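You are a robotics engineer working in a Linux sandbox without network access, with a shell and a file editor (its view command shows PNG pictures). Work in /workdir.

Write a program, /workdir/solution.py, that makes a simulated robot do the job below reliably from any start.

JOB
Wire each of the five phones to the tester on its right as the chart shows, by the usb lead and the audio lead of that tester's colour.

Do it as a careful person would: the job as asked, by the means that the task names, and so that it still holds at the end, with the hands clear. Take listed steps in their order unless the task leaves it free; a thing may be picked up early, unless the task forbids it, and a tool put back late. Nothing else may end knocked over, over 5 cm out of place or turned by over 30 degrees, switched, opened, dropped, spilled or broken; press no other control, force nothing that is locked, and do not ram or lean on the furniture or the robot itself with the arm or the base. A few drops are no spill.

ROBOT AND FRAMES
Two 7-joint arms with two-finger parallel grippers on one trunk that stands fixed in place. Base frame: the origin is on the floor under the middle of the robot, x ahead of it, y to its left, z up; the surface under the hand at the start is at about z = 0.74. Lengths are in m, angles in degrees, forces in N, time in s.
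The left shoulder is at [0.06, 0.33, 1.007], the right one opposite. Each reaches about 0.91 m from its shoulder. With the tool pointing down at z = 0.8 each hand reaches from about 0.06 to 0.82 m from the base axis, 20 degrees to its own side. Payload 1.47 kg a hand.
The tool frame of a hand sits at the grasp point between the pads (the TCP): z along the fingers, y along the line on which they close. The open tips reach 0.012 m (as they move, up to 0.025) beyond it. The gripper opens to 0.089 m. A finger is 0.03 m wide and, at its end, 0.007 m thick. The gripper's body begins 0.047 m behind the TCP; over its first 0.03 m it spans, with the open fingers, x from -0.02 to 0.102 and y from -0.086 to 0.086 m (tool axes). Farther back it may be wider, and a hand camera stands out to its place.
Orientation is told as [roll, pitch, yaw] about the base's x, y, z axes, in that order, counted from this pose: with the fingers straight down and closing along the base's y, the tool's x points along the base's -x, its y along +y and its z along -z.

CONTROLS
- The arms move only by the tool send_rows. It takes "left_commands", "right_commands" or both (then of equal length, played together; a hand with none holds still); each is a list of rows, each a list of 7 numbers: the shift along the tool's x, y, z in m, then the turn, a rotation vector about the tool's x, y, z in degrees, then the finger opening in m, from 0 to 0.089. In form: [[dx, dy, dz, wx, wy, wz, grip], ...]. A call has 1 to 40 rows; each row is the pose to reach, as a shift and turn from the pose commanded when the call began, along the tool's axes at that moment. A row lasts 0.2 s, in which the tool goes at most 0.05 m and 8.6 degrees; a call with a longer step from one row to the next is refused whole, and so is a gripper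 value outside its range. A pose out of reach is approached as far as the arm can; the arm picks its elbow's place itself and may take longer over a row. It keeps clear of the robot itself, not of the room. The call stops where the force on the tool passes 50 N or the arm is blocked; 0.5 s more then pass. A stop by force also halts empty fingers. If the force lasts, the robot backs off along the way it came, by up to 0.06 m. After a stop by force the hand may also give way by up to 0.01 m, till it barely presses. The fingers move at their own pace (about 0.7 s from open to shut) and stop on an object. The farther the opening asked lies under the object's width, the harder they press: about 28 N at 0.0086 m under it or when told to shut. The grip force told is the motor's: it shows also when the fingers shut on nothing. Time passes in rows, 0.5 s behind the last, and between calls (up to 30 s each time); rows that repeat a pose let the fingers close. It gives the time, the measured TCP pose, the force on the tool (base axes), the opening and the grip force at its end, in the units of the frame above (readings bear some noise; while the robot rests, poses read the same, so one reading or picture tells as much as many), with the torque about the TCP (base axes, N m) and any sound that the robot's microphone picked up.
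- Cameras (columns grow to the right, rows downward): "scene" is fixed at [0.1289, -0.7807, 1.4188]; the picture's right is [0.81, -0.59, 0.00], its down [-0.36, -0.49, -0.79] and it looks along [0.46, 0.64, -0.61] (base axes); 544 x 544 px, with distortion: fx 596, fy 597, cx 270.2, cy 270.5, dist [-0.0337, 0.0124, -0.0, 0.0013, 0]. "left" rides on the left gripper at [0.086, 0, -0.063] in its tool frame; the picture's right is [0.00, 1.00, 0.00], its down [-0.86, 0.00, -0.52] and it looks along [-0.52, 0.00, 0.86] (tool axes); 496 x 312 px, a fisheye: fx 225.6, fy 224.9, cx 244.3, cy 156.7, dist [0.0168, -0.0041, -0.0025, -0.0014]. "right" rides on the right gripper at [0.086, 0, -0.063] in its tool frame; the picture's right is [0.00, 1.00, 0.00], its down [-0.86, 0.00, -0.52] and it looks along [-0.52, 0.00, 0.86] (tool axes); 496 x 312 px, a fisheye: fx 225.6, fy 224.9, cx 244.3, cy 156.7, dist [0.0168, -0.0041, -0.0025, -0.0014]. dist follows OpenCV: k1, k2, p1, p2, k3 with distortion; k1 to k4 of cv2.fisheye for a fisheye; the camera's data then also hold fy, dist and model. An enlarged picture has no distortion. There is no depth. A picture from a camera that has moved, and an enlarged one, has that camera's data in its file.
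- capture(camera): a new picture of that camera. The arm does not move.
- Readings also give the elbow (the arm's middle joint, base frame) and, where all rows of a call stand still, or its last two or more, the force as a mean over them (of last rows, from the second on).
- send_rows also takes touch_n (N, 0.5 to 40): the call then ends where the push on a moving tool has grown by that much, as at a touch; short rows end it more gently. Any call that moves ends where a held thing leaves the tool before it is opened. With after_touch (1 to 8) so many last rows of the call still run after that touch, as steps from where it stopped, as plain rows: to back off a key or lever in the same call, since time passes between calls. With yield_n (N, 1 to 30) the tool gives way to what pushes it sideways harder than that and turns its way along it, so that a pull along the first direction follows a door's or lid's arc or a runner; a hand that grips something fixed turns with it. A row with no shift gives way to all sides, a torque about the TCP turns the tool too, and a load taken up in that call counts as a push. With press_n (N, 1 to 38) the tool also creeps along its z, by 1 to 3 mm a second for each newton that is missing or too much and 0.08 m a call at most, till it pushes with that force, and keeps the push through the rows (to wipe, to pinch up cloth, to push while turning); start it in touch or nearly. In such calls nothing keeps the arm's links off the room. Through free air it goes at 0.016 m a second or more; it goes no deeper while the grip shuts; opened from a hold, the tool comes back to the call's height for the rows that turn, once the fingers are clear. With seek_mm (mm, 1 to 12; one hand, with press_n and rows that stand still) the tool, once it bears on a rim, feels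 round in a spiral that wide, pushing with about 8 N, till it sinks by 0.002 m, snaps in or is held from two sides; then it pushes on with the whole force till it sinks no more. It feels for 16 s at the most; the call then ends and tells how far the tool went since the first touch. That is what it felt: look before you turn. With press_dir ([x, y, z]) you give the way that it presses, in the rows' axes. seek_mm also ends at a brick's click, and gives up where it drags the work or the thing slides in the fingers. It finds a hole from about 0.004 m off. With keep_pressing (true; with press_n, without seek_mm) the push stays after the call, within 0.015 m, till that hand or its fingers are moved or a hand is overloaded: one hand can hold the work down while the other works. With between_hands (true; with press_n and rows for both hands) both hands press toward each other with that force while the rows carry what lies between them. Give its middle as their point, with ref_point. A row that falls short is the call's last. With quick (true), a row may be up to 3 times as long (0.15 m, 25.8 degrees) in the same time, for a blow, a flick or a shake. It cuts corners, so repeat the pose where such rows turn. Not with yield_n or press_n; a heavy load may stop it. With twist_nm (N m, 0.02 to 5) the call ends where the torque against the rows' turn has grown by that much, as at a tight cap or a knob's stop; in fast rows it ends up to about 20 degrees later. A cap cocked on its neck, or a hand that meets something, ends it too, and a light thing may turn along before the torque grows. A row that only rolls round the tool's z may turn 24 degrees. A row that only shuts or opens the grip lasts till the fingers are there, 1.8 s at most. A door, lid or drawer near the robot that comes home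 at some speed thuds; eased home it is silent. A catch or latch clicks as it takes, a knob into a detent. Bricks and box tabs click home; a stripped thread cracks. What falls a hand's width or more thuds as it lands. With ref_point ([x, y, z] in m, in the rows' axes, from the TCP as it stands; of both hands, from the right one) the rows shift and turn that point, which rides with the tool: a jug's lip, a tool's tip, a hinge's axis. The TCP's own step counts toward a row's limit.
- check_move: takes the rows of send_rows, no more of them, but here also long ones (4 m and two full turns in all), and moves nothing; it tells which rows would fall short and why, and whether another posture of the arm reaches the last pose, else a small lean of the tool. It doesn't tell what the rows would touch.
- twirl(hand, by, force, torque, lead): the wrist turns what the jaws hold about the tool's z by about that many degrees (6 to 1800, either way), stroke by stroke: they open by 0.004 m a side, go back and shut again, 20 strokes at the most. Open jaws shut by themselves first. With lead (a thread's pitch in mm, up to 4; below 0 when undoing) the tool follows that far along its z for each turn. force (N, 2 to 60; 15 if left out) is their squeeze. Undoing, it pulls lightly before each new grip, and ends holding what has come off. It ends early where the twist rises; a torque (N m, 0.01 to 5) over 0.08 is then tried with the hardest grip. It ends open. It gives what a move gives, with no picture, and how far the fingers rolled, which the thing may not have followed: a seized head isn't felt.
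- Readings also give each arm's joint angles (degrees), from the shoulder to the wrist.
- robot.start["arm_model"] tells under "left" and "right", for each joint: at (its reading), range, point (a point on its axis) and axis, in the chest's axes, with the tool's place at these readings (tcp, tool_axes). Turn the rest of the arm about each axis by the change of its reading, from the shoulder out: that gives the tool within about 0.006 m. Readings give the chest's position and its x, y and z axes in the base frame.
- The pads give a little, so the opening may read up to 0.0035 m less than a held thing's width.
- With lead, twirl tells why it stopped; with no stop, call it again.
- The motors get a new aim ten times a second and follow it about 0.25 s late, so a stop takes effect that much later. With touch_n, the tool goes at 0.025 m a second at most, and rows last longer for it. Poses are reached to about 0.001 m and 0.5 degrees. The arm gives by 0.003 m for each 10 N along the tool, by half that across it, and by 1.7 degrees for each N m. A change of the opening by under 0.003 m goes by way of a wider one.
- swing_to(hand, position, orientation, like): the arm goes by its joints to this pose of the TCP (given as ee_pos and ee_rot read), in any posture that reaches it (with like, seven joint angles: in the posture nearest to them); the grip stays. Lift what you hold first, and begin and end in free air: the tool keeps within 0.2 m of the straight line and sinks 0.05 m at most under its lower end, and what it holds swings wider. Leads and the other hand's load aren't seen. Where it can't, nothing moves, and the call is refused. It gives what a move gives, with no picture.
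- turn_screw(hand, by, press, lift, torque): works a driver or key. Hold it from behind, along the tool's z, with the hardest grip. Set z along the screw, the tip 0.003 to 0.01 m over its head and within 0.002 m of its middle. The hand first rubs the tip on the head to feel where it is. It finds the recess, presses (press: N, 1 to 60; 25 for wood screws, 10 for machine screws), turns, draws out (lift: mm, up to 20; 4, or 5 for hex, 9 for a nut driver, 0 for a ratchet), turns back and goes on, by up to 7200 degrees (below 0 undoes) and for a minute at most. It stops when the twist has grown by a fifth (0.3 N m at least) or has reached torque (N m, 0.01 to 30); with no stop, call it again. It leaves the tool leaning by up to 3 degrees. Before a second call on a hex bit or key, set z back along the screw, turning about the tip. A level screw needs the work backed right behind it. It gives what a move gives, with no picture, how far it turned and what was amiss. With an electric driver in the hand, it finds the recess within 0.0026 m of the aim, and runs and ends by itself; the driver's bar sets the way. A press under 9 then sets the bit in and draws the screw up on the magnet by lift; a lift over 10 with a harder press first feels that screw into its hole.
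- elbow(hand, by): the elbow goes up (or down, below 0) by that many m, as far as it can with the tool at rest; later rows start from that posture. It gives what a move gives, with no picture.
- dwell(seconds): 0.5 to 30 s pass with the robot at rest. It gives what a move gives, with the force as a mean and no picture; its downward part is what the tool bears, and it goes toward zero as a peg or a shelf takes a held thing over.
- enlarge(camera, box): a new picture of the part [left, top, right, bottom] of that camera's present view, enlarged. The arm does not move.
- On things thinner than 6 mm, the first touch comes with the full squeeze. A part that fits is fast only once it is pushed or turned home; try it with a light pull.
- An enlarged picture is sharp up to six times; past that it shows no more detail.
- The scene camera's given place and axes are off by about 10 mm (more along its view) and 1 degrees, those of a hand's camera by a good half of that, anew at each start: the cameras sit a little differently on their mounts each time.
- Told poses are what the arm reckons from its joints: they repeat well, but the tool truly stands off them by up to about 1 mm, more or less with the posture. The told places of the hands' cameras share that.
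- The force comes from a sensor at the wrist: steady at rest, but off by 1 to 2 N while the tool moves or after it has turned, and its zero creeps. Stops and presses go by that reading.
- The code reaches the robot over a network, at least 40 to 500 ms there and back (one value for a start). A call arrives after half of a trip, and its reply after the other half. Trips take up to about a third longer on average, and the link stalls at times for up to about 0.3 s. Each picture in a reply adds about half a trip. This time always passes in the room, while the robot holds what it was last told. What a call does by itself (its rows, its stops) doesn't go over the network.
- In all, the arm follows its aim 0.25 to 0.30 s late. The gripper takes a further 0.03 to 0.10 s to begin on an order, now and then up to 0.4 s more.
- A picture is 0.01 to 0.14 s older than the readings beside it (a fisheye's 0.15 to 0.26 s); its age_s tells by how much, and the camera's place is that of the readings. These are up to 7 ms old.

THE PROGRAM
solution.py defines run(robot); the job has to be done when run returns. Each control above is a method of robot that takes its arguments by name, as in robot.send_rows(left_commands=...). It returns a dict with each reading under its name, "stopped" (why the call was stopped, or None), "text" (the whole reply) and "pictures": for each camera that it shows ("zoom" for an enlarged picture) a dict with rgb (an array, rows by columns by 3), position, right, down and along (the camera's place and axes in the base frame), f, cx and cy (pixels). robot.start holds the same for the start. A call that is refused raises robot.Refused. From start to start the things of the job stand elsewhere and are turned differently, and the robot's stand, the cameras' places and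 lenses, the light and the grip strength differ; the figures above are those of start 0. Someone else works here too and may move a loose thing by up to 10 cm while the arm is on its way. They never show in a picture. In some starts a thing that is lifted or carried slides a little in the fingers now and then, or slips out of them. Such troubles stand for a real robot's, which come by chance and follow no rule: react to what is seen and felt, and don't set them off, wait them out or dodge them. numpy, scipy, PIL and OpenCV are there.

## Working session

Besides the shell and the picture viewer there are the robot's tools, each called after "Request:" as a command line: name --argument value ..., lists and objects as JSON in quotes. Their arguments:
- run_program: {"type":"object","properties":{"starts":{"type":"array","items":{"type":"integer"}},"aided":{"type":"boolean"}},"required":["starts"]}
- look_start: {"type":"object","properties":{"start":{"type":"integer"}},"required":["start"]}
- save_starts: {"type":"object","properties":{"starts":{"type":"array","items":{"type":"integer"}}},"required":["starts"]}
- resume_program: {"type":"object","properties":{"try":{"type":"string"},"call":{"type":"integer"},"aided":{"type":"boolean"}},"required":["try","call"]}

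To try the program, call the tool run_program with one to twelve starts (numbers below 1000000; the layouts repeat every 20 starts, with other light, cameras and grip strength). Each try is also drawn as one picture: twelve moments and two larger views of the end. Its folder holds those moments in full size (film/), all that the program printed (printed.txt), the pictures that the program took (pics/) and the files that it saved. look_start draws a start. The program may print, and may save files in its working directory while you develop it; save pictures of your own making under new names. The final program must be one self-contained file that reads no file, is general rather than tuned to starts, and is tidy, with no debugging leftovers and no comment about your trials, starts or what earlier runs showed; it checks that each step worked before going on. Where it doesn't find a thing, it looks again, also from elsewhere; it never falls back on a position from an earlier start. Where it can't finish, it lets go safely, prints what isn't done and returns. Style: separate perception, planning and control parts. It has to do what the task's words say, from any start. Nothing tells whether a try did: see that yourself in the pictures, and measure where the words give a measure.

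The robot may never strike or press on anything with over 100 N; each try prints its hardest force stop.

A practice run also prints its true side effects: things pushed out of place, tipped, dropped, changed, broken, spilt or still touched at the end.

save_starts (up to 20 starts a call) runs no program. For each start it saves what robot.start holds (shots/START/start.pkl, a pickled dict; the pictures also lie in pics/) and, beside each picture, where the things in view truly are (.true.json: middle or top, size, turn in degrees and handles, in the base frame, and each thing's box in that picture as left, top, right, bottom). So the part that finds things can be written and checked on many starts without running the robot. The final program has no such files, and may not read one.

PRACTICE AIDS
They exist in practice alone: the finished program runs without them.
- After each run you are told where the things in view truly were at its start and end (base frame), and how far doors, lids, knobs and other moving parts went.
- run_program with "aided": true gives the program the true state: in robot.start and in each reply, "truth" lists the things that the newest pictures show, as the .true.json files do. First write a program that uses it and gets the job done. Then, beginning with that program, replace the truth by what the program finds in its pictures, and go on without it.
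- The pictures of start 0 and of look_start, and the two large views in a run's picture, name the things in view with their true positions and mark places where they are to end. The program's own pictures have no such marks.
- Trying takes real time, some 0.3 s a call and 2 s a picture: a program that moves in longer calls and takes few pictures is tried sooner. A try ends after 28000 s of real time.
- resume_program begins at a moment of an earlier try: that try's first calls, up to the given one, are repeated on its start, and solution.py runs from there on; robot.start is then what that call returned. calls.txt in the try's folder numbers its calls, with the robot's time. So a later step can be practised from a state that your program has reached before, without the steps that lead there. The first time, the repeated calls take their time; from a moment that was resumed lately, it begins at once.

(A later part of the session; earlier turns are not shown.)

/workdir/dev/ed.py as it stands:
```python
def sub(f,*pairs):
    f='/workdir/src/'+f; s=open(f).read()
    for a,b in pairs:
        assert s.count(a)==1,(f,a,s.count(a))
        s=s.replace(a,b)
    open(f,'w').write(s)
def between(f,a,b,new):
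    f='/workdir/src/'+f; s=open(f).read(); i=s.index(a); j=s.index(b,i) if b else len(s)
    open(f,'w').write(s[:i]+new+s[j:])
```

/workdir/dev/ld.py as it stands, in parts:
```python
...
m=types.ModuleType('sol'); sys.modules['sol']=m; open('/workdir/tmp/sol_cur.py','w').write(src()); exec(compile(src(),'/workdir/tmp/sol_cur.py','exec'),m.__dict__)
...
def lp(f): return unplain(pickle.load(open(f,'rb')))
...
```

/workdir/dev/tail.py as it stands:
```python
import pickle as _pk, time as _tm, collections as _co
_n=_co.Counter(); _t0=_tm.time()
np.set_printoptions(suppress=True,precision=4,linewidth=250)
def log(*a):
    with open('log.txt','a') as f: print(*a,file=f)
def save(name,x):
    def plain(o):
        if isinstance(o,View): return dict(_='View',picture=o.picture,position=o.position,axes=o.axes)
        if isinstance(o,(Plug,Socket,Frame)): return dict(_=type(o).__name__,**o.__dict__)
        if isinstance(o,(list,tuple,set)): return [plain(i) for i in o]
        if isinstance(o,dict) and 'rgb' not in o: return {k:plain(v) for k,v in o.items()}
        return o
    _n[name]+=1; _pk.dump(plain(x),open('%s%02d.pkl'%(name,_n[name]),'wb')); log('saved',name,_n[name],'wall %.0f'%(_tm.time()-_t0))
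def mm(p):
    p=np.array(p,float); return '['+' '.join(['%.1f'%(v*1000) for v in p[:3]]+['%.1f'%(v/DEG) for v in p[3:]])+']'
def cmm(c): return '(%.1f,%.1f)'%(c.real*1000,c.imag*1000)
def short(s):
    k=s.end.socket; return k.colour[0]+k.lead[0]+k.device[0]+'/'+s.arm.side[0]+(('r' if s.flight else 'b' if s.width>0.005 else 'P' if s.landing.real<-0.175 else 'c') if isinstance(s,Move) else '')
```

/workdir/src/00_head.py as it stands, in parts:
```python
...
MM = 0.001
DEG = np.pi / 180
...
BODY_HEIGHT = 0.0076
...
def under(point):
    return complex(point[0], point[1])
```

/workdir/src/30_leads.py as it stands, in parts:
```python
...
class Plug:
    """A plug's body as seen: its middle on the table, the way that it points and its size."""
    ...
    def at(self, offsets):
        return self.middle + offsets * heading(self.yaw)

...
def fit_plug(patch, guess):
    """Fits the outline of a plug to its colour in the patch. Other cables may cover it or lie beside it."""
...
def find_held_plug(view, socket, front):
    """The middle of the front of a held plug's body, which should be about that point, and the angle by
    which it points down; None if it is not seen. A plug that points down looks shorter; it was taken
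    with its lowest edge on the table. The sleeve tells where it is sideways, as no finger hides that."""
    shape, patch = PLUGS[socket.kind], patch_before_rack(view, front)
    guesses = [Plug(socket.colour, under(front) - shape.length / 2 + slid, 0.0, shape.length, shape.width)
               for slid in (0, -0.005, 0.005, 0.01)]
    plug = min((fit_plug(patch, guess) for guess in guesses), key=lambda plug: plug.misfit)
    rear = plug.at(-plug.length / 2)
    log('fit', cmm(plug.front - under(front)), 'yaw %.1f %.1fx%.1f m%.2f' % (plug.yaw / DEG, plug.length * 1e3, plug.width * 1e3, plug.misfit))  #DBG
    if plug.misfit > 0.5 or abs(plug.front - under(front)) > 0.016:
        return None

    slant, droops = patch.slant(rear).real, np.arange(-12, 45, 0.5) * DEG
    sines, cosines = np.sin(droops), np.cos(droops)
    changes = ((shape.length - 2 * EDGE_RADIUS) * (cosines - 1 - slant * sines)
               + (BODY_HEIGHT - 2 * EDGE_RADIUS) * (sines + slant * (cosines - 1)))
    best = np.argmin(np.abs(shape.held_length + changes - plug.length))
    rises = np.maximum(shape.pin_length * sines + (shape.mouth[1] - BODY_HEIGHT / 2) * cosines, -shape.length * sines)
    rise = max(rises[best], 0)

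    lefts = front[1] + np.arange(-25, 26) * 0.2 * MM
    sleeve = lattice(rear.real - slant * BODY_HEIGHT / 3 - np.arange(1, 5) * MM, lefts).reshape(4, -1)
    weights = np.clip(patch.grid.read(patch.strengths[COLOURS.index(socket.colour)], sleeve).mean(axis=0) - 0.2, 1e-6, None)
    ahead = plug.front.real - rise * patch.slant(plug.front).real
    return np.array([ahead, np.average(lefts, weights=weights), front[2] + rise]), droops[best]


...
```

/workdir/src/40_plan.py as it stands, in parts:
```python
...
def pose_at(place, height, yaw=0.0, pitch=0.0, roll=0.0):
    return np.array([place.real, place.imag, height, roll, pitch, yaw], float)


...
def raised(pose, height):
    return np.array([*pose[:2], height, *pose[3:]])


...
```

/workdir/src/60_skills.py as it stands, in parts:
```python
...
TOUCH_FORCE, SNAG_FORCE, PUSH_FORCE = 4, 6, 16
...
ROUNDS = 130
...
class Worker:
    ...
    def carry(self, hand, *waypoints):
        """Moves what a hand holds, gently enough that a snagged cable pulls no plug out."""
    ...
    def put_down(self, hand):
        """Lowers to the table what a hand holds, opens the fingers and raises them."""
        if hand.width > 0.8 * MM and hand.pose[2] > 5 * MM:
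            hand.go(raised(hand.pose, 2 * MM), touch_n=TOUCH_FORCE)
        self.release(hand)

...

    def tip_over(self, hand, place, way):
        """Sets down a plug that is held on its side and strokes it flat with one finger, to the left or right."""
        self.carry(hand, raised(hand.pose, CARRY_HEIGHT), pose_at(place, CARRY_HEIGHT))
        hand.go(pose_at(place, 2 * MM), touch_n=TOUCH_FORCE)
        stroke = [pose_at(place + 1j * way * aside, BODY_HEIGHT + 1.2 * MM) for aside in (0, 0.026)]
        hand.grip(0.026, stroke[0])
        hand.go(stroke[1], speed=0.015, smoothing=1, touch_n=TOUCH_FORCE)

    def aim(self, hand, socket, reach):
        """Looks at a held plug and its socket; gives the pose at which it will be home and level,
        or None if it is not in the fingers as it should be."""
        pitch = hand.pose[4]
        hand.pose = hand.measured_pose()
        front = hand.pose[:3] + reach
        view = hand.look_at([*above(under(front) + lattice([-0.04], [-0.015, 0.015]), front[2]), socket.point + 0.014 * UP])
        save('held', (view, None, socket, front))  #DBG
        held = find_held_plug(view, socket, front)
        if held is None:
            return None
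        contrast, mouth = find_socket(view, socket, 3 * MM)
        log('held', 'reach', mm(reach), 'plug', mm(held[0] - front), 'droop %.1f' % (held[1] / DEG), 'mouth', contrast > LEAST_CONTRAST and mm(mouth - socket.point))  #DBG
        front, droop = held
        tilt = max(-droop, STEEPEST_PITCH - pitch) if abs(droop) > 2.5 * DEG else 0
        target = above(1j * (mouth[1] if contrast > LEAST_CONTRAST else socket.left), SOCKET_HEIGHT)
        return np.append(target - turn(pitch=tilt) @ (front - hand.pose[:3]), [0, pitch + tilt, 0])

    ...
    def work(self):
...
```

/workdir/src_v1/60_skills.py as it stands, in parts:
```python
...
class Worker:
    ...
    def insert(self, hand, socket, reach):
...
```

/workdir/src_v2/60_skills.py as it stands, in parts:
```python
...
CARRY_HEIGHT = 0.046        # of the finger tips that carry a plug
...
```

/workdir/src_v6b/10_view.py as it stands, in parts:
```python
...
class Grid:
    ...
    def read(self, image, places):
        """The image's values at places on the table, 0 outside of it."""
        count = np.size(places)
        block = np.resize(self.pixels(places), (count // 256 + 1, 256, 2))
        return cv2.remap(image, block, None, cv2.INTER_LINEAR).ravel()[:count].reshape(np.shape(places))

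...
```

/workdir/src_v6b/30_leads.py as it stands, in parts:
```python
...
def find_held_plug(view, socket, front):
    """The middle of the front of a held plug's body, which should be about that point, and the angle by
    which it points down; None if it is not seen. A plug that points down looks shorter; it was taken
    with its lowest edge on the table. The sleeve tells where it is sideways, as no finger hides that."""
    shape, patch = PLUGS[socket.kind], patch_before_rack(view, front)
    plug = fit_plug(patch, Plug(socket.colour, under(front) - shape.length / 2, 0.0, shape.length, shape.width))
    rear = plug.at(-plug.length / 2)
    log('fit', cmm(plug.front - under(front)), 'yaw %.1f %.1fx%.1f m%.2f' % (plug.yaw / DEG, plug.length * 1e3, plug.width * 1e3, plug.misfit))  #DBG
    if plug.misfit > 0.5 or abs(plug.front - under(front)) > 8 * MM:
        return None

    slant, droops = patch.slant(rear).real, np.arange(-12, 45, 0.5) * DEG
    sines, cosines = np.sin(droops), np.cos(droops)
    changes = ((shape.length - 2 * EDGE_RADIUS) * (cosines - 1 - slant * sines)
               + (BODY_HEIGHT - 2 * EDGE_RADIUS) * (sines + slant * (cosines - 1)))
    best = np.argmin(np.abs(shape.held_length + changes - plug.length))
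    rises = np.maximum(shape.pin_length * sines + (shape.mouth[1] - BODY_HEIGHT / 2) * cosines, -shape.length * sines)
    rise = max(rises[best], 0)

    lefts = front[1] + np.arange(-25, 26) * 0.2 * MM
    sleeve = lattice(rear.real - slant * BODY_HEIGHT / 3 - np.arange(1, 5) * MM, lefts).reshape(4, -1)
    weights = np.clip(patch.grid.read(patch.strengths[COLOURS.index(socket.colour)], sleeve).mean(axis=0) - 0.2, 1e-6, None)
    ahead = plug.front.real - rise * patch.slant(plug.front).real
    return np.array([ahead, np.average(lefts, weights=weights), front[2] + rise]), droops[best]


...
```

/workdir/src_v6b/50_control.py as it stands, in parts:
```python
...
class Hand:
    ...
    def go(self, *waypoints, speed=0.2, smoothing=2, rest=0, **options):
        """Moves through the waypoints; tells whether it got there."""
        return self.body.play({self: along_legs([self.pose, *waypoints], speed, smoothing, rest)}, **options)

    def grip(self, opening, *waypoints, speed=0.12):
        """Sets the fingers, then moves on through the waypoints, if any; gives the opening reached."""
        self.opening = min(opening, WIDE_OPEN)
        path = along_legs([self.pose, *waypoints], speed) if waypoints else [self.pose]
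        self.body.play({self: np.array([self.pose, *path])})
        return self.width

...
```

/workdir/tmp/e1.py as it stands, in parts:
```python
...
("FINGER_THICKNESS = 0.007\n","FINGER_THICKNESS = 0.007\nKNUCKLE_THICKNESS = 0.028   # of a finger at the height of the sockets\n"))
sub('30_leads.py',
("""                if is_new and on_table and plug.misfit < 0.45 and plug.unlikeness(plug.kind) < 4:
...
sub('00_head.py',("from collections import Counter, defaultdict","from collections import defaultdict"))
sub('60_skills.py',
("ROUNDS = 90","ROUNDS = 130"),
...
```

```bash
cd /workdir; cat > tmp/e2.py <<'E'
import sys; sys.path.insert(0,'dev')
from ed import *
between('60_skills.py','    def tip_over','    def aim(','''    def tip_over(self, hand, place, way):
        """Sets down a plug that is held on its side and strokes it flat, to the left or to the right."""
        self.carry(hand, raised(hand.pose, CARRY_HEIGHT), pose_at(place, CARRY_HEIGHT))
        self.put_down(hand)
        start, end = (pose_at(place + 1j * way * aside, BODY_HEIGHT + 1.2 * MM) for aside in (-0.016, 0.008))
        hand.grip(1 * MM, raised(start, 0.03))
        hand.go(start, end, speed=0.015, smoothing=1, touch_n=TOUCH_FORCE)

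''')
E
python3 tmp/e2.py; cat > dev/t_held2.py <<'E'
import sys,glob,re; sys.path.insert(0,'dev')
from ld import *
out=[]; m.log=lambda *a: out.append(' '.join(map(str,a)))
n=0; D=[]
for run in sorted(r for g in sys.argv[1].split(',') for r in glob.glob('runs/'+g)):
    for part in re.split(r'(?=^saved survey)',open(run+'/log.txt').read(),flags=re.M)[1:]:
        h=re.search(r'saved held (\d+)',part); d=re.search(r'plug \[(.*?)\] droop (\S+)',part); p=re.search(r'^push (\w+) \[(\S+)',part,re.M)
        if not h: continue
        v,_,socket,front=lp(f'{run}/held{int(h[1]):02d}.pkl'); r=find_held_plug(v,socket,front); n+=1
        old=d and np.array([*map(float,d[1].split()),float(d[2])]); new=r and np.append((r[0]-front)*1e3,r[1]/DEG)
        if r is None or d is None or np.abs((old-new)/[1,0.4,0.6,3]).max()>1: print(run[5:],h[1],socket.kind,'old',old,'new',None if r is None else new.round(1),out[-1],p and p[0])
print(n)
E
time python3 dev/t_held2.py '019_*,021_*'
```

```text
019_start82 3 wide old [-0.3 -0.7  0.   2.5] new [-2.6 -0.   1.8 17.5] fit (-0.5,-0.5) yaw 0.9 22.5x17.0 m0.13 push True [1.7
019_start82 4 small old [ 0.6 -0.2  0.   1.5] new [ 0.3 -0.1  0.   6. ] fit (0.3,-0.2) yaw 0.3 22.8x13.0 m0.19 push True [1.0
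019_start82 5 small old [ 0.3 -0.4  0.   1. ] new [ 0.1 -0.3  0.   5.5] fit (0.1,-0.4) yaw 0.5 22.8x13.1 m0.11 push True [0.7
019_start82 6 wide old [ 1.  -0.4  0.   4.5] new [-0.9 -0.3  1.5 15.5] fit (0.8,-0.5) yaw 0.4 23.3x17.5 m0.15 push False [-1.1
019_start82 8 audio old [ 1.9 -0.6  0.1  6.5] new [ 4.6 -0.6  0.   1. ] fit (4.6,-0.8) yaw 0.2 22.8x9.7 m0.20 push False [-4.6
019_start82 12 audio old [ 1.9 -0.8  0.8 -2. ] new [ 2.6 -0.8  0.   1. ] fit (2.6,-1.2) yaw -0.3 22.9x10.4 m0.17 push True [0.1
019_start82 13 wide old [ 0.2 -0.7  0.   1. ] new [-2.5  0.   1.8 17.5] fit (-0.2,-0.9) yaw 0.1 22.0x17.6 m0.16 push True [1.4
019_start82 14 small old [ 0.6 -0.5  0.   0.5] new [ 0.3 -0.5  0.   6. ] fit (0.3,-0.9) yaw 0.1 22.6x13.4 m0.15 push True [0.8
019_start82 17 audio old [-0.3 -0.9  0.7  9. ] new [ 0.3 -1.   0.   0.5] fit (0.3,-1.2) yaw -0.3 22.9x10.6 m0.20 push False [-12.4
019_start82 18 small old [ 0.5 -0.1  0.   1. ] new [ 0.2 -0.2  0.   5.5] fit (0.2,-1.0) yaw 0.0 22.8x13.5 m0.15 push True [0.6
019_start82 19 wide old [ 0.  -0.8  0.   2.5] new [-2.3 -0.   1.6 16. ] fit (-0.3,-0.6) yaw 1.0 22.9x17.1 m0.13 push True [1.2
019_start82 21 wide old [ 1.  -0.7  0.   0.5] new [-1.2 -0.   1.5 15.5] fit (0.7,-0.9) yaw 0.2 23.0x16.7 m0.15 push True [2.4
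019_start83 1 wide old [ 0.4 -0.9  0.   1. ] new [-1.9  0.   1.7 17. ] fit (0.1,-1.0) yaw 0.1 22.7x17.0 m0.13 push True [2.3
019_start83 2 small old [-0.8 -0.7  0.   2. ] new [-1.1 -0.7  0.   5.5] fit (-1.1,-0.8) yaw 0.1 22.9x13.4 m0.13 push True [0.8
019_start83 5 small old [ 0.6 -0.8  0.   1.5] new [ 0.2 -0.8  0.   5. ] fit (0.2,-1.2) yaw 0.7 22.9x12.7 m0.19 push True [1.0
019_start83 6 wide old [ 1.1 -0.6  0.   0. ] new [-0.9  0.   1.4 15. ] fit (0.8,-1.0) yaw 0.8 23.1x16.7 m0.14 push True [2.7
019_start83 7 audio old [ 0.4 -0.9  0.8 -2. ] new [ 1.2 -0.8  0.   3. ] fit (1.2,-2.2) yaw -1.4 22.3x9.6 m0.21 push True [0.4
019_start83 9 wide old [ 0.3 -0.5  0.   1.5] new [-1.9 -0.   1.6 16.5] fit (0.0,-0.2) yaw 1.1 22.9x17.4 m0.13 push True [1.7
019_start83 10 small old [ 0.5 -0.7  0.   1. ] new [ 0.2 -0.7  0.   5. ] fit (0.2,-0.3) yaw 1.2 23.0x13.5 m0.12 push True [0.3
019_start83 13 wide old [ 0.6 -1.1  0.   2.5] new [-1.6 -0.   1.6 16.5] fit (0.3,-0.8) yaw 0.4 22.8x16.6 m0.17 push True [2.1
019_start83 19 wide old [ 1.7 -0.7  0.   0.5] new [ 0.1 -0.   1.3 14. ] fit (1.5,-0.5) yaw 0.4 23.9x17.1 m0.12 push True [2.3
019_start83 20 small old [ 0.8 -0.7  0.   1. ] new [ 0.6 -0.7  0.   5. ] fit (0.6,-0.7) yaw 0.1 23.0x13.1 m0.14 push True [0.4
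019_start85 1 small old [ 0.4 -0.3  0.   0.5] new [ 0.1 -0.3  0.   7. ] fit (0.1,0.3) yaw 0.7 22.4x13.7 m0.13 push True [1.0
019_start85 2 wide old [ 1.1 -0.4  0.   1. ] new [-1.   0.   1.5 15.5] fit (0.8,-0.2) yaw -0.4 23.1x17.5 m0.14 push True [2.3
019_start85 8 wide old [ 0.3 -0.7  0.   1. ] new [-2.2  0.   1.8 17.5] fit (0.0,-0.5) yaw 0.6 22.1x17.1 m0.16 push True [2.1
019_start85 9 wide old [ 1.1 -0.3  0.   0.5] new [-1.   0.   1.4 15. ] fit (0.8,-0.2) yaw 0.2 23.1x17.6 m0.15 push True [2.4
019_start85 10 small old [ 0.6 -0.7  0.2 -0.5] new [ 0.5 -0.5  0.   5. ] fit (0.5,-0.6) yaw 0.1 22.9x13.9 m0.15 push True [1.3
019_start85 13 wide old [ 0.7 -0.3  0.   1.5] new [-1.6 -0.   1.6 16.5] fit (0.5,-0.1) yaw -0.2 22.6x16.8 m0.16 push True [2.4
019_start85 15 small old [ 1.  -0.6  0.   0. ] new [ 0.7 -0.5  0.   6. ] fit (0.7,-0.4) yaw -0.9 22.7x13.4 m0.14 push True [1.6
019_start85 16 wide old [ 1.  -0.4  0.   0.5] new [-1.1  0.   1.5 15.5] fit (0.7,-0.4) yaw -0.6 23.1x17.3 m0.13 push True [2.7
019_start87 1 small old [ 1.  -0.6  0.   0.5] new [ 0.6 -0.5  0.   6.5] fit (0.6,-0.3) yaw 0.0 22.2x13.3 m0.15 push True [1.6
019_start87 2 wide old [ 1.3 -0.   0.2 -0.5] new [-0.3  0.   1.2 13.5] fit (1.3,0.1) yaw -0.3 23.3x17.0 m0.14 push True [2.6
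019_start87 3 audio old [ 1.  -0.2  0.   0. ] new [ 0.6 -0.2  0.   3.5] fit (0.6,0.7) yaw 1.5 22.1x10.0 m0.19 push True [1.7
019_start87 5 wide old [ 1.2 -0.4  0.2 -0.5] new [-0.5  0.   1.3 14. ] fit (1.1,0.0) yaw 0.2 23.1x17.0 m0.13 push True [2.7
019_start87 6 small old [1.  0.2 0.  0. ] new [0.7 0.1 0.  6. ] fit (0.7,0.7) yaw 0.6 22.5x13.3 m0.15 push True [1.6
019_start87 7 audio old [ 1.2 -0.3  0.2 -0.5] new [ 1.1 -0.4  0.   3. ] fit (1.1,0.2) yaw 0.5 22.3x9.8 m0.17 push True [1.7
019_start87 8 audio old [-3.1  1.1  3.7 -9.5] new [1.3 0.3 0.  2.5] fit (1.3,0.5) yaw 1.5 22.5x10.2 m0.19 push False [-12.9
019_start87 9 wide old [ 0.4 -0.2  0.2 -0.5] new [-1.6  0.   1.5 15.5] fit (0.4,0.2) yaw 0.1 22.4x16.5 m0.16 push True [1.3
019_start87 15 wide old [1.2 0.3 0.  1. ] new [-0.7  0.   1.4 15. ] fit (0.9,1.3) yaw 1.9 23.4x18.0 m0.15 push True [2.6
019_start87 16 small old [-0.1  0.3  0.   1.5] new [-0.4  0.3  0.   5. ] fit (-0.4,0.6) yaw 0.3 23.0x13.8 m0.12 push True [0.8
019_start87 17 wide old [0.7 0.3 0.  1.5] new [-1.4  0.   1.6 16. ] fit (0.4,0.7) yaw 0.8 23.0x17.3 m0.15 push True [2.7
019_start87 18 small old [0.8 0.  0.  1. ] new [0.5 0.1 0.  5. ] fit (0.5,0.3) yaw 0.3 23.0x13.4 m0.16 push True [1.3
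019_start87 20 audio old [ 2.2 -0.5  0.   1.5] new [ 1.8 -0.4  0.1  6.5] fit (1.9,0.2) yaw 0.2 21.1x9.4 m0.25 push True [1.6
019_start88 1 small old [ 0.7 -0.1  0.   0. ] new [ 0.4 -0.1  0.   7.5] fit (0.4,0.4) yaw -0.4 22.2x12.9 m0.18 push True [1.3
019_start88 2 wide old [ 0.8 -0.4  0.   1. ] new [-1.3  0.   1.6 16. ] fit (0.6,-0.1) yaw -0.6 22.9x16.6 m0.15 push True [2.0
019_start88 4 audio old [ 2.1 -0.3  0.   1.5] new [ 1.8 -0.3  0.   5.5] fit (1.8,1.0) yaw 1.4 21.8x10.0 m0.22 push True [1.3
019_start88 7 wide old [ 1.4 -0.1  0.   0. ] new [-0.5 -0.   1.2 13.5] fit (1.1,-0.3) yaw -0.0 23.2x16.9 m0.16 push True [2.1
019_start88 9 small old [-0.1 -0.1  0.   1. ] new [-0.4 -0.1  0.   7. ] fit (-0.4,0.5) yaw -0.2 22.4x12.8 m0.16 push True [0.4
019_start88 10 wide old [ 1.6 -0.2  0.   0.5] new [-0.3 -0.   1.3 14.5] fit (1.3,0.3) yaw -0.2 23.5x16.7 m0.13 push True [2.3
019_start88 12 wide old [ 1.8  0.1  0.2 -0.5] new [ 0.4 -0.   1.1 13. ] fit (1.8,0.4) yaw -0.1 23.5x16.5 m0.21 push True [2.8
019_start88 20 wide old [ 0.2 -0.8  0.5 -1. ] new [-1.3  0.   1.3 14.5] fit (0.5,-0.4) yaw 1.2 22.9x17.3 m0.13 push True [2.0
019_start89 1 wide old [1.1 0.3 0.  0.5] new [-0.8 -0.   1.3 14. ] fit (0.8,0.4) yaw -0.6 23.0x17.0 m0.14 push True [2.5
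019_start89 7 wide old [0.7 0.5 0.  0.5] new [-1.5  0.   1.4 15. ] fit (0.4,0.8) yaw -0.2 22.5x17.3 m0.14 push True [2.5
019_start89 8 small old [0.7 0.6 0.  0. ] new [0.4 0.6 0.  5. ] fit (0.4,0.9) yaw -0.1 22.7x13.2 m0.15 push True [1.7
019_start89 9 wide old [ 1.3 -0.   0.   0.5] new [-0.7 -0.1  1.3 14. ] fit (1.0,0.5) yaw 0.3 23.1x16.4 m0.18 push True [2.9
019_start89 13 audio old [-0.2  0.   0.8 -2. ] new [ 0.5 -0.   0.   2.5] fit (0.5,-0.9) yaw -0.8 22.5x9.6 m0.17 push True [0.1
019_start89 15 wide old [ 1.1  0.1  0.9 -2. ] new [ 0.6  0.   1.1 13. ] fit (1.9,-0.4) yaw 0.9 23.8x17.4 m0.14 push True [2.3
019_start89 16 small old [ 2.2 -0.2  0.   0.5] new [ 2.  -0.1  0.   5.5] fit (2.0,-0.6) yaw 0.6 22.7x13.0 m0.15 push True [1.2
019_start89 18 audio old [-0.1  0.1  1.2 -3. ] new [ 1.1 -0.   0.   2. ] fit (1.1,-0.8) yaw -0.3 22.6x9.4 m0.23 push False [-12.3
019_start89 19 wide old [2.  0.  0.  2.5] new [ 0.3  0.   1.2 13.5] fit (1.7,-0.2) yaw 0.5 24.0x16.4 m0.15 push True [2.5
019_start89 20 small old [ 0.5 -0.7  0.   5. ] new [ 0.2 -0.1  0.  14.5] fit (0.2,-0.9) yaw 0.1 19.6x13.1 m0.28 push True [1.1
019_start91 1 small old [0.4 1.2 0.  1. ] new [0.1 0.8 0.  8. ] fit (0.1,0.4) yaw -0.5 21.6x13.3 m0.16 push True [1.3
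019_start91 2 wide old [ 1.1  0.8  0.9 -2. ] new [ 0.7  0.   0.9 12. ] fit (2.0,0.6) yaw 0.7 23.7x16.9 m0.14 push True [2.3
019_start91 3 audio old [0.3 0.7 0.  1. ] new [-0.   0.7  0.   4.5] fit (-0.0,-0.1) yaw -0.6 21.8x10.0 m0.22 push True [1.1
019_start91 4 audio old [0.8 0.7 0.  1. ] new [0.4 0.7 0.1 6.5] fit (0.5,-0.4) yaw -1.3 21.2x10.3 m0.20 push True [1.6
019_start91 5 small old [ 0.8  0.9  0.6 -1.5] new [1.3 0.4 0.  8. ] fit (1.3,0.2) yaw 0.3 21.5x13.1 m0.16 push True [1.2
019_start91 6 wide old [ 1.6  0.7  0.7 -1.5] new [ 1.   0.   0.9 11.5] fit (2.2,0.7) yaw 1.6 23.9x16.9 m0.13 push True [2.6
019_start91 7 audio old [ 1.   0.6  0.6 -1.5] new [1.5 0.6 0.  5. ] fit (1.5,-0.8) yaw -1.4 21.5x10.0 m0.20 push True [0.9
019_start91 9 wide old [ 1.9  1.   0.7 -1.5] new [ 1.3 -0.   0.9 11.5] fit (2.6,0.8) yaw 0.9 24.0x16.4 m0.16 push True [2.5
019_start91 13 audio old [ 0.8  0.6  0.2 -0.5] new [0.7 0.6 0.  3.5] fit (0.7,1.4) yaw 0.5 22.3x10.1 m0.18 push True [1.0
019_start91 14 audio old [ 0.4  0.8  0.6 -1.5] new [0.9 0.8 0.  4. ] fit (0.9,1.8) yaw 0.5 22.2x9.8 m0.18 push True [1.3
019_start91 15 small old [0.4 0.9 0.  0.5] new [0.2 0.6 0.  8. ] fit (0.2,1.8) yaw 0.5 22.2x13.4 m0.13 push True [0.8
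019_start91 16 wide old [3.  0.6 0.  5.5] new [ 1.6  0.2  0.8 11. ] fit (2.7,0.8) yaw 1.1 24.4x17.2 m0.18 push False [-1.2
019_start91 18 small old [0.6 0.9 0.  1.5] new [0.4 0.9 0.  6. ] fit (0.4,1.5) yaw -0.1 22.7x12.8 m0.16 push True [0.6
019_start91 19 wide old [0.8 1.1 0.  1.5] new [-1.3  0.   1.6 16.5] fit (0.5,1.5) yaw -0.3 23.1x16.7 m0.13 push True [1.7
019_start92 1 audio old [ 0.4 -0.4  0.   0. ] new [ 0.2 -0.5  0.   4.5] fit (0.2,-1.5) yaw -1.1 22.0x10.1 m0.17 push True [0.7
019_start92 2 audio old [ 1.5 -0.5  0.   0. ] new [ 1.2 -0.5  0.   4.5] fit (1.2,-1.4) yaw -0.9 21.9x10.0 m0.16 push True [1.2
019_start92 3 wide old [ 1.  -0.6  0.   0.5] new [-1.  -0.   1.6 16. ] fit (0.8,-1.1) yaw 0.6 23.1x17.1 m0.15 push True [2.7
019_start92 4 audio old [ 0.8 -0.4  0.4 -1. ] new [ 1.1 -0.4  0.   4.5] fit (1.1,-1.3) yaw -0.8 21.9x10.0 m0.17 push True [1.0
019_start92 5 audio old [ 0.4 -0.5  0.   0. ] new [ 0.1 -0.6  0.   4.5] fit (0.1,-1.6) yaw -1.3 21.9x10.0 m0.17 push True [1.0
019_start92 10 small old [ 0.3 -0.2  0.   0.5] new [-0.  -0.2  0.   5. ] fit (-0.0,-0.0) yaw 0.3 23.0x13.6 m0.12 push True [1.1
019_start92 11 wide old [ 1.1 -0.1  0.   5. ] new [-0.8 -0.   1.5 15.5] fit (0.9,0.1) yaw 0.6 23.3x18.1 m0.17 push True [2.8
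019_start92 14 wide old [ 1.2 -0.1  0.   2.5] new [-0.7 -0.   1.5 15.5] fit (1.0,-0.1) yaw 0.4 23.3x17.1 m0.17 push True [2.0
019_start92 15 small old [ 0.6 -0.6  0.   1. ] new [ 0.3 -0.6  0.   5.5] fit (0.3,-0.4) yaw -0.1 22.9x13.0 m0.17 push True [0.2
019_start92 16 wide old [ 1.5 -0.9  0.   0. ] new [-0.3 -0.   1.4 15. ] fit (1.3,-1.6) yaw -0.1 23.4x17.4 m0.16 push True [3.0
019_start92 17 small old [-1.6 -0.5  1.2 25. ] new [ 7.6 -0.5  0.   1.5] fit (7.6,-1.5) yaw -1.2 23.8x13.4 m0.18 push False [-14.2
019_start92 18 small old [ 0.5 -0.4  0.2 -0.5] new [ 0.4 -0.2  0.   9. ] fit (0.4,-1.4) yaw -0.9 21.8x13.6 m0.15 push True [1.0
019_start92 20 wide old [ 1.2 -0.2  0.2 -0.5] new [-0.4 -0.   1.3 14.5] fit (1.2,-0.5) yaw 0.5 23.3x16.4 m0.14 push True [2.6
019_start93 4 wide old [ 1.  -0.1  0.   2. ] new [-0.9 -0.   1.5 15.5] fit (0.8,-0.0) yaw 1.1 23.3x16.7 m0.15 push True [2.4
019_start93 5 audio old [ 0.2 -0.2  0.2 -0.5] new [ 0.2 -0.2  0.   3. ] fit (0.2,-1.1) yaw -0.7 22.3x9.9 m0.18 push True [0.9
019_start93 6 audio old [-0.  -0.5  0.8 -2. ] new [ 0.7 -0.5  0.   2.5] fit (0.7,-1.3) yaw -0.9 22.5x10.0 m0.17 push True [0.9
019_start93 7 wide old [ 1.3 -0.3  0.   0.5] new [-0.8  0.   1.5 15.5] fit (1.0,-0.8) yaw 0.3 22.9x17.5 m0.14 push True [3.1
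019_start93 8 small old [ 0.2 -0.6  0.2 -0.5] new [ 0.2 -0.4  0.   6.5] fit (0.2,-0.9) yaw 1.0 22.5x13.5 m0.15 push True [1.4
019_start93 9 small old [0.1 0.5 0.  0.5] new [-0.1  0.4  0.   6.5] fit (-0.1,0.1) yaw 0.2 22.3x13.0 m0.13 push True [0.8
019_start93 10 wide old [1.6 0.6 0.  0. ] new [-0.3  0.   1.3 14. ] fit (1.3,0.3) yaw 0.6 23.2x17.0 m0.14 push True [2.5
019_start93 12 audio old [ 1.1  0.2  0.6 -1.5] new [1.5 0.2 0.  3. ] fit (1.5,-0.4) yaw -0.5 22.2x9.9 m0.19 push True [0.5
019_start93 13 audio old [ 0.4  0.3  0.4 -1. ] new [0.7 0.3 0.  3. ] fit (0.7,-0.4) yaw -1.0 22.2x9.9 m0.18 push True [0.8
019_start93 15 wide old [1.  0.4 0.  0. ] new [-1.1 -0.   1.4 15. ] fit (0.7,0.6) yaw 1.1 22.8x17.0 m0.13 push True [2.8
019_start93 16 small old [ 0.4  0.6  0.2 -0.5] new [0.4 0.4 0.  6.5] fit (0.4,0.2) yaw 0.3 22.3x12.9 m0.14 push True [1.0
019_start93 17 wide old [ 0.9 -0.2  0.   0.5] new [-1.3 -0.   1.6 16. ] fit (0.6,0.0) yaw 1.3 22.5x16.7 m0.17 push True [2.6
019_start96 3 small old [ 0.4  0.1  0.2 -0.5] new [0.4 0.  0.  4.5] fit (0.4,0.2) yaw 0.0 22.6x13.8 m0.14 push True [1.3
019_start96 4 wide old [ 1.4  0.7  0.7 -1.5] new [2.3 0.6 0.  0.5] fit (2.3,0.4) yaw -0.4 28.4x16.9 m0.17 push True [2.7
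019_start96 7 wide old [ 0.8  0.2  0.5 -1. ] new [ 1.2 -0.   0.   3. ] fit (1.2,0.5) yaw 0.4 27.4x17.2 m0.18 push True [2.6
019_start96 8 small old [ 0.5  0.1  0.4 -1. ] new [0.7 0.1 0.  4. ] fit (0.7,0.4) yaw 0.4 22.9x13.5 m0.14 push True [1.7
019_start96 11 wide old [ 1.8  0.5  0.2 -0.5] new [ 0.7 -0.1  0.9 11.5] fit (2.0,0.8) yaw 0.3 23.3x16.9 m0.22 push True [2.1
019_start96 15 wide old [0.3 0.3 0.  1.5] new [-2.3  0.   2.  18.5] fit (0.0,0.7) yaw 1.5 21.9x17.1 m0.16 push True [1.9
019_start96 17 audio old [ 0.8  0.3  0.6 -1.5] new [1.2 0.3 0.  2. ] fit (1.2,-0.0) yaw -0.4 22.6x10.1 m0.15 push True [1.0
019_start96 19 small old [0.8 0.1 0.  0.5] new [0.5 0.1 0.  6. ] fit (0.5,0.1) yaw 0.7 22.8x13.5 m0.13 push True [1.2
019_start96 20 wide old [-2.7 -0.9  2.3 20.5] new [ 6.8 -0.9  0.   0.5] fit (6.8,0.3) yaw 0.6 28.3x17.8 m0.16 push False [-11.8
019_start97 1 wide old [-0.9 -1.   0.7 -1.5] new [-2.2  0.   1.4 15. ] fit (-0.4,-1.0) yaw 0.3 22.9x17.1 m0.13 push True [1.3
019_start97 2 small old [ 0.3 -0.8  0.2 -0.5] new [ 0.2 -0.7  0.   4.5] fit (0.2,-0.7) yaw 0.5 22.9x13.5 m0.13 push True [0.9
019_start97 5 small old [-0.1 -0.5  0.   0.5] new [-0.4 -0.5  0.   4.5] fit (-0.4,-0.6) yaw 0.2 23.0x13.8 m0.14 push True [1.0
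019_start97 6 wide old [ 1.1 -0.9  0.2 -0.5] new [-0.6  0.   1.3 14. ] fit (1.0,-0.9) yaw 0.4 23.2x17.4 m0.14 push True [2.7
019_start97 11 small old [ 0.6 -0.4  0.2 -0.5] new [ 0.5 -0.3  0.   5.5] fit (0.5,-0.4) yaw 0.4 22.7x13.8 m0.14 push True [1.1
019_start97 12 wide old [ 1.  -0.3  0.2 -0.5] new [-0.6  0.   1.3 14.5] fit (1.0,-0.0) yaw 1.0 23.2x17.3 m0.14 push True [2.7
019_start97 15 wide old [ 1.5 -0.4  0.   0.5] new [-0.3  0.   1.2 13.5] fit (1.2,-0.0) yaw 1.2 23.5x17.4 m0.14 push True [3.0
019_start97 16 small old [0.6 0.1 0.  1. ] new [0.3 0.1 0.  5. ] fit (0.3,0.1) yaw 0.4 22.8x12.9 m0.16 push True [0.8
019_start97 20 wide old [-0.5 -0.8  0.   1. ] new [-2.7 -0.   1.4 15. ] fit (-0.8,-0.7) yaw 0.3 23.0x16.6 m0.13 push True [1.6
019_start99 3 small old [-0.3 -0.6  0.6 -1.5] new [ 0.2 -0.2  0.   4. ] fit (0.2,-0.7) yaw 0.8 23.1x12.4 m0.18 push True [0.9
019_start99 4 wide old [ 1.5 -0.2  0.7 -1.5] new [ 0.8 -0.   0.9 12. ] fit (2.0,-0.6) yaw 0.4 24.1x16.6 m0.14 push True [2.5
019_start99 5 wide old [ 1.1 -1.4  0.   1. ] new [-0.9 -0.   1.5 15.5] fit (0.9,-1.4) yaw -0.4 23.2x17.0 m0.14 push True [2.9
019_start99 6 small old [ 1.3 -1.1  0.2 -0.5] new [ 1.3 -1.   0.   6. ] fit (1.3,-0.9) yaw -0.2 22.6x13.2 m0.15 push True [1.5
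019_start99 9 wide old [ 1.3 -1.1  0.   0.5] new [-0.6  0.   1.4 15. ] fit (1.1,-1.1) yaw -0.2 23.4x16.9 m0.12 push True [3.1
019_start99 10 small old [ 2.6 -1.5  0.2 -0.5] new [ 2.6 -1.5  0.   4.5] fit (2.6,-1.1) yaw 0.5 23.1x13.1 m0.14 push True [1.1
019_start99 13 small old [ 1.  -0.6  0.2 -0.5] new [ 1.  -0.4  0.   8. ] fit (1.0,-1.4) yaw 0.0 22.0x13.2 m0.15 push True [1.5
019_start99 14 wide old [ 1.5 -0.4  0.7 -1.5] new [ 0.9  0.   0.9 12. ] fit (2.1,-1.1) yaw 0.2 24.1x17.0 m0.13 push True [2.9
019_start99 16 audio old [-0.4 -0.3  0.6 -1.5] new [ 0.  -0.3  0.   3. ] fit (0.0,-1.7) yaw -1.9 22.3x9.9 m0.17 push True [0.9
019_start99 18 audio old [-1.9 -1.2  1.3 11.5] new [-0.6 -1.2  0.   3. ] fit (-0.6,-1.2) yaw 0.2 22.3x9.8 m0.25 push False [-12.4
019_start99 19 wide old [ 0.6 -1.4  0.   2.5] new [-1.8 -0.1  1.8 17.5] fit (0.3,-1.0) yaw 0.2 22.7x16.6 m0.15 push True [0.9
021_start97 1 audio old [-4.9 -0.7  3.9 22. ] new [ 6.8 -0.7  0.   4. ] fit (6.8,-0.6) yaw 0.2 22.0x10.0 m0.18 push False [-24.0
244
real	0m30.469s
user	0m27.309s
sys	0m2.835s
```

```bash
cd /workdir; cat > tmp/e3.py <<'E'
import sys; sys.path.insert(0,'dev')
from ed import *
sub('30_leads.py',
("""    guesses = [Plug(socket.colour, under(front) - shape.length / 2 + slid, 0.0, shape.length, shape.width)
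               for slid in (0, -0.005, 0.005, 0.01)]
    plug = min((fit_plug(patch, guess) for guess in guesses), key=lambda plug: plug.misfit)
""","""    plug = fit_plug(patch, Plug(socket.colour, under(front) - shape.length / 2, 0.0, shape.length, shape.width))
    if plug.length < shape.held_length - 2 * MM:    # it may reach farther ahead than it was sought
        plug = fit_plug(patch, replace(plug, middle=plug.at((shape.held_length - plug.length) / 2), length=shape.held_length))
"""))
E
python3 tmp/e3.py; python3 dev/t_held2.py '019_*,021_*,017_*' | cut -c1-200 | tail -30
```

```text
017_start42 9 small old [-0.9 -0.3  0.6 20.5] new [ 6.  -0.3  0.2 -0.5] fit (6.2,-0.2) yaw 0.3 24.3x13.2 m0.15 push True [-6.3
017_start48 14 wide old [-1.4  0.9  0.9 12. ] new [4.5 0.9 0.  0. ] fit (4.5,0.6) yaw -0.2 28.6x16.4 m0.21 push False [-5.8
017_start57 27 audio old [-1.8  0.3  1.  10. ] new [ -0.6   0.3   4.7 -12. ] fit (5.7,1.5) yaw 1.7 26.3x10.4 m0.28 push True [-0.7
017_start59 16 wide old [-7.9  0.5  2.  19. ] new [2.2 0.6 0.  6. ] fit (2.2,-1.8) yaw -3.0 25.8x16.4 m0.42 push False [-12.7
019_start82 8 audio old [ 1.9 -0.6  0.1  6.5] new [ 4.8 -0.6  0.   0. ] fit (4.8,-1.0) yaw -0.4 23.2x9.7 m0.20 push False [-4.6
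019_start92 17 small old [-1.6 -0.5  1.2 25. ] new [ 7.7 -0.5  0.   1. ] fit (7.7,-1.7) yaw -1.9 24.0x13.5 m0.19 push False [-14.2
019_start96 20 wide old [-2.7 -0.9  2.3 20.5] new [ 6.9 -0.9  0.   0.5] fit (6.9,0.2) yaw 0.0 28.3x17.8 m0.18 push False [-11.8
021_start97 1 audio old [-4.9 -0.7  3.9 22. ] new [ 6.9 -0.7  0.   3. ] fit (6.9,-0.6) yaw 0.2 22.2x10.0 m0.18 push False [-24.0
495
```

```bash
cd /workdir; mkbody(){ cat > dev/b_steps.py <<E
def trial(w,robot):
    global ROUNDS; ROUNDS=$1
    w.work()
E
}; cat > dev/res.sh <<'E'
#!/bin/bash
# res.sh RUN SURVEY ROUNDS
cd /workdir; printf 'def trial(w,robot):\n    global ROUNDS; ROUNDS=%s\n    w.work()\n' $3 > dev/b_steps.py; python3 dev/mkres.py $1 $2 dev/b_steps.py; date
E
chmod +x dev/res.sh; dev/res.sh 019_start92 14 4
```

```text
resume 019_start92 call ['213', '448.3', 's', 'send_rows']
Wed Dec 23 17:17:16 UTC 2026
```

Request:
resume_program --try "019_start92" --call 213

```text
start 92: the program ran to its end; ended at 581 s after 70 calls; force stops 0; side effects: none; picture: runs/022_start92/film.png
truly, at the start (base frame, m): red charging lead middle [0.534, 0.235, 0.745]; red small usb plug middle [0.633, 0.234, 0.744], turned -104.0 degrees; red wide usb plug middle [0.623, 0.193, 0.744], turned -104.0 degrees; red audio lead middle [0.46, 0.241, 0.742]; red audio plug middle [0.545, 0.3, 0.744], turned -67.0 degrees; red audio plug middle [0.56, 0.264, 0.744], turned -67.0 degrees; yellow charging lead middle [0.504, 0.317, 0.743]; yellow small usb plug middle [0.574, 0.389, 0.744], turned -57.0 degrees; yellow wide usb plug middle [0.596, 0.353, 0.744], turned -58.0 degrees; yellow audio lead middle [0.554, 0.03, 0.742]; yellow audio plug middle [0.651, 0.064, 0.744], turned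 -83.0 degrees; yellow audio plug middle [0.657, 0.023, 0.744], turned -83.0 degrees; green charging lead middle [0.541, -0.12, 0.742]; green small usb plug middle [0.638, -0.097, 0.744], turned -88.0 degrees; green wide usb plug middle [0.64, -0.139, 0.744], turned -88.0 degrees; green audio lead middle [0.503, 0.163, 0.742]
truly, at the end (base frame, m): red charging lead middle [0.534, 0.235, 0.745]; red small usb plug middle [0.633, 0.234, 0.744], turned -104.0 degrees; red wide usb plug middle [0.623, 0.193, 0.744], turned -104.0 degrees; red audio lead middle [0.46, 0.241, 0.742]; red audio plug middle [0.545, 0.3, 0.744], turned -67.0 degrees; red audio plug middle [0.56, 0.264, 0.744], turned -67.0 degrees; yellow charging lead middle [0.504, 0.317, 0.743]; yellow small usb plug middle [0.574, 0.389, 0.744], turned -57.0 degrees; yellow wide usb plug middle [0.596, 0.353, 0.744], turned -58.0 degrees; yellow audio lead middle [0.554, 0.03, 0.742]; yellow audio plug middle [0.651, 0.064, 0.744], turned -83.0 degrees; yellow audio plug middle [0.657, 0.023, 0.744], turned -83.0 degrees; green charging lead middle [0.541, -0.12, 0.742]; green small usb plug middle [0.638, -0.096, 0.744], turned -90.0 degrees; green wide usb plug middle [0.64, -0.139, 0.744], turned -88.0 degrees; green audio lead middle [0.503, 0.163, 0.742]
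```

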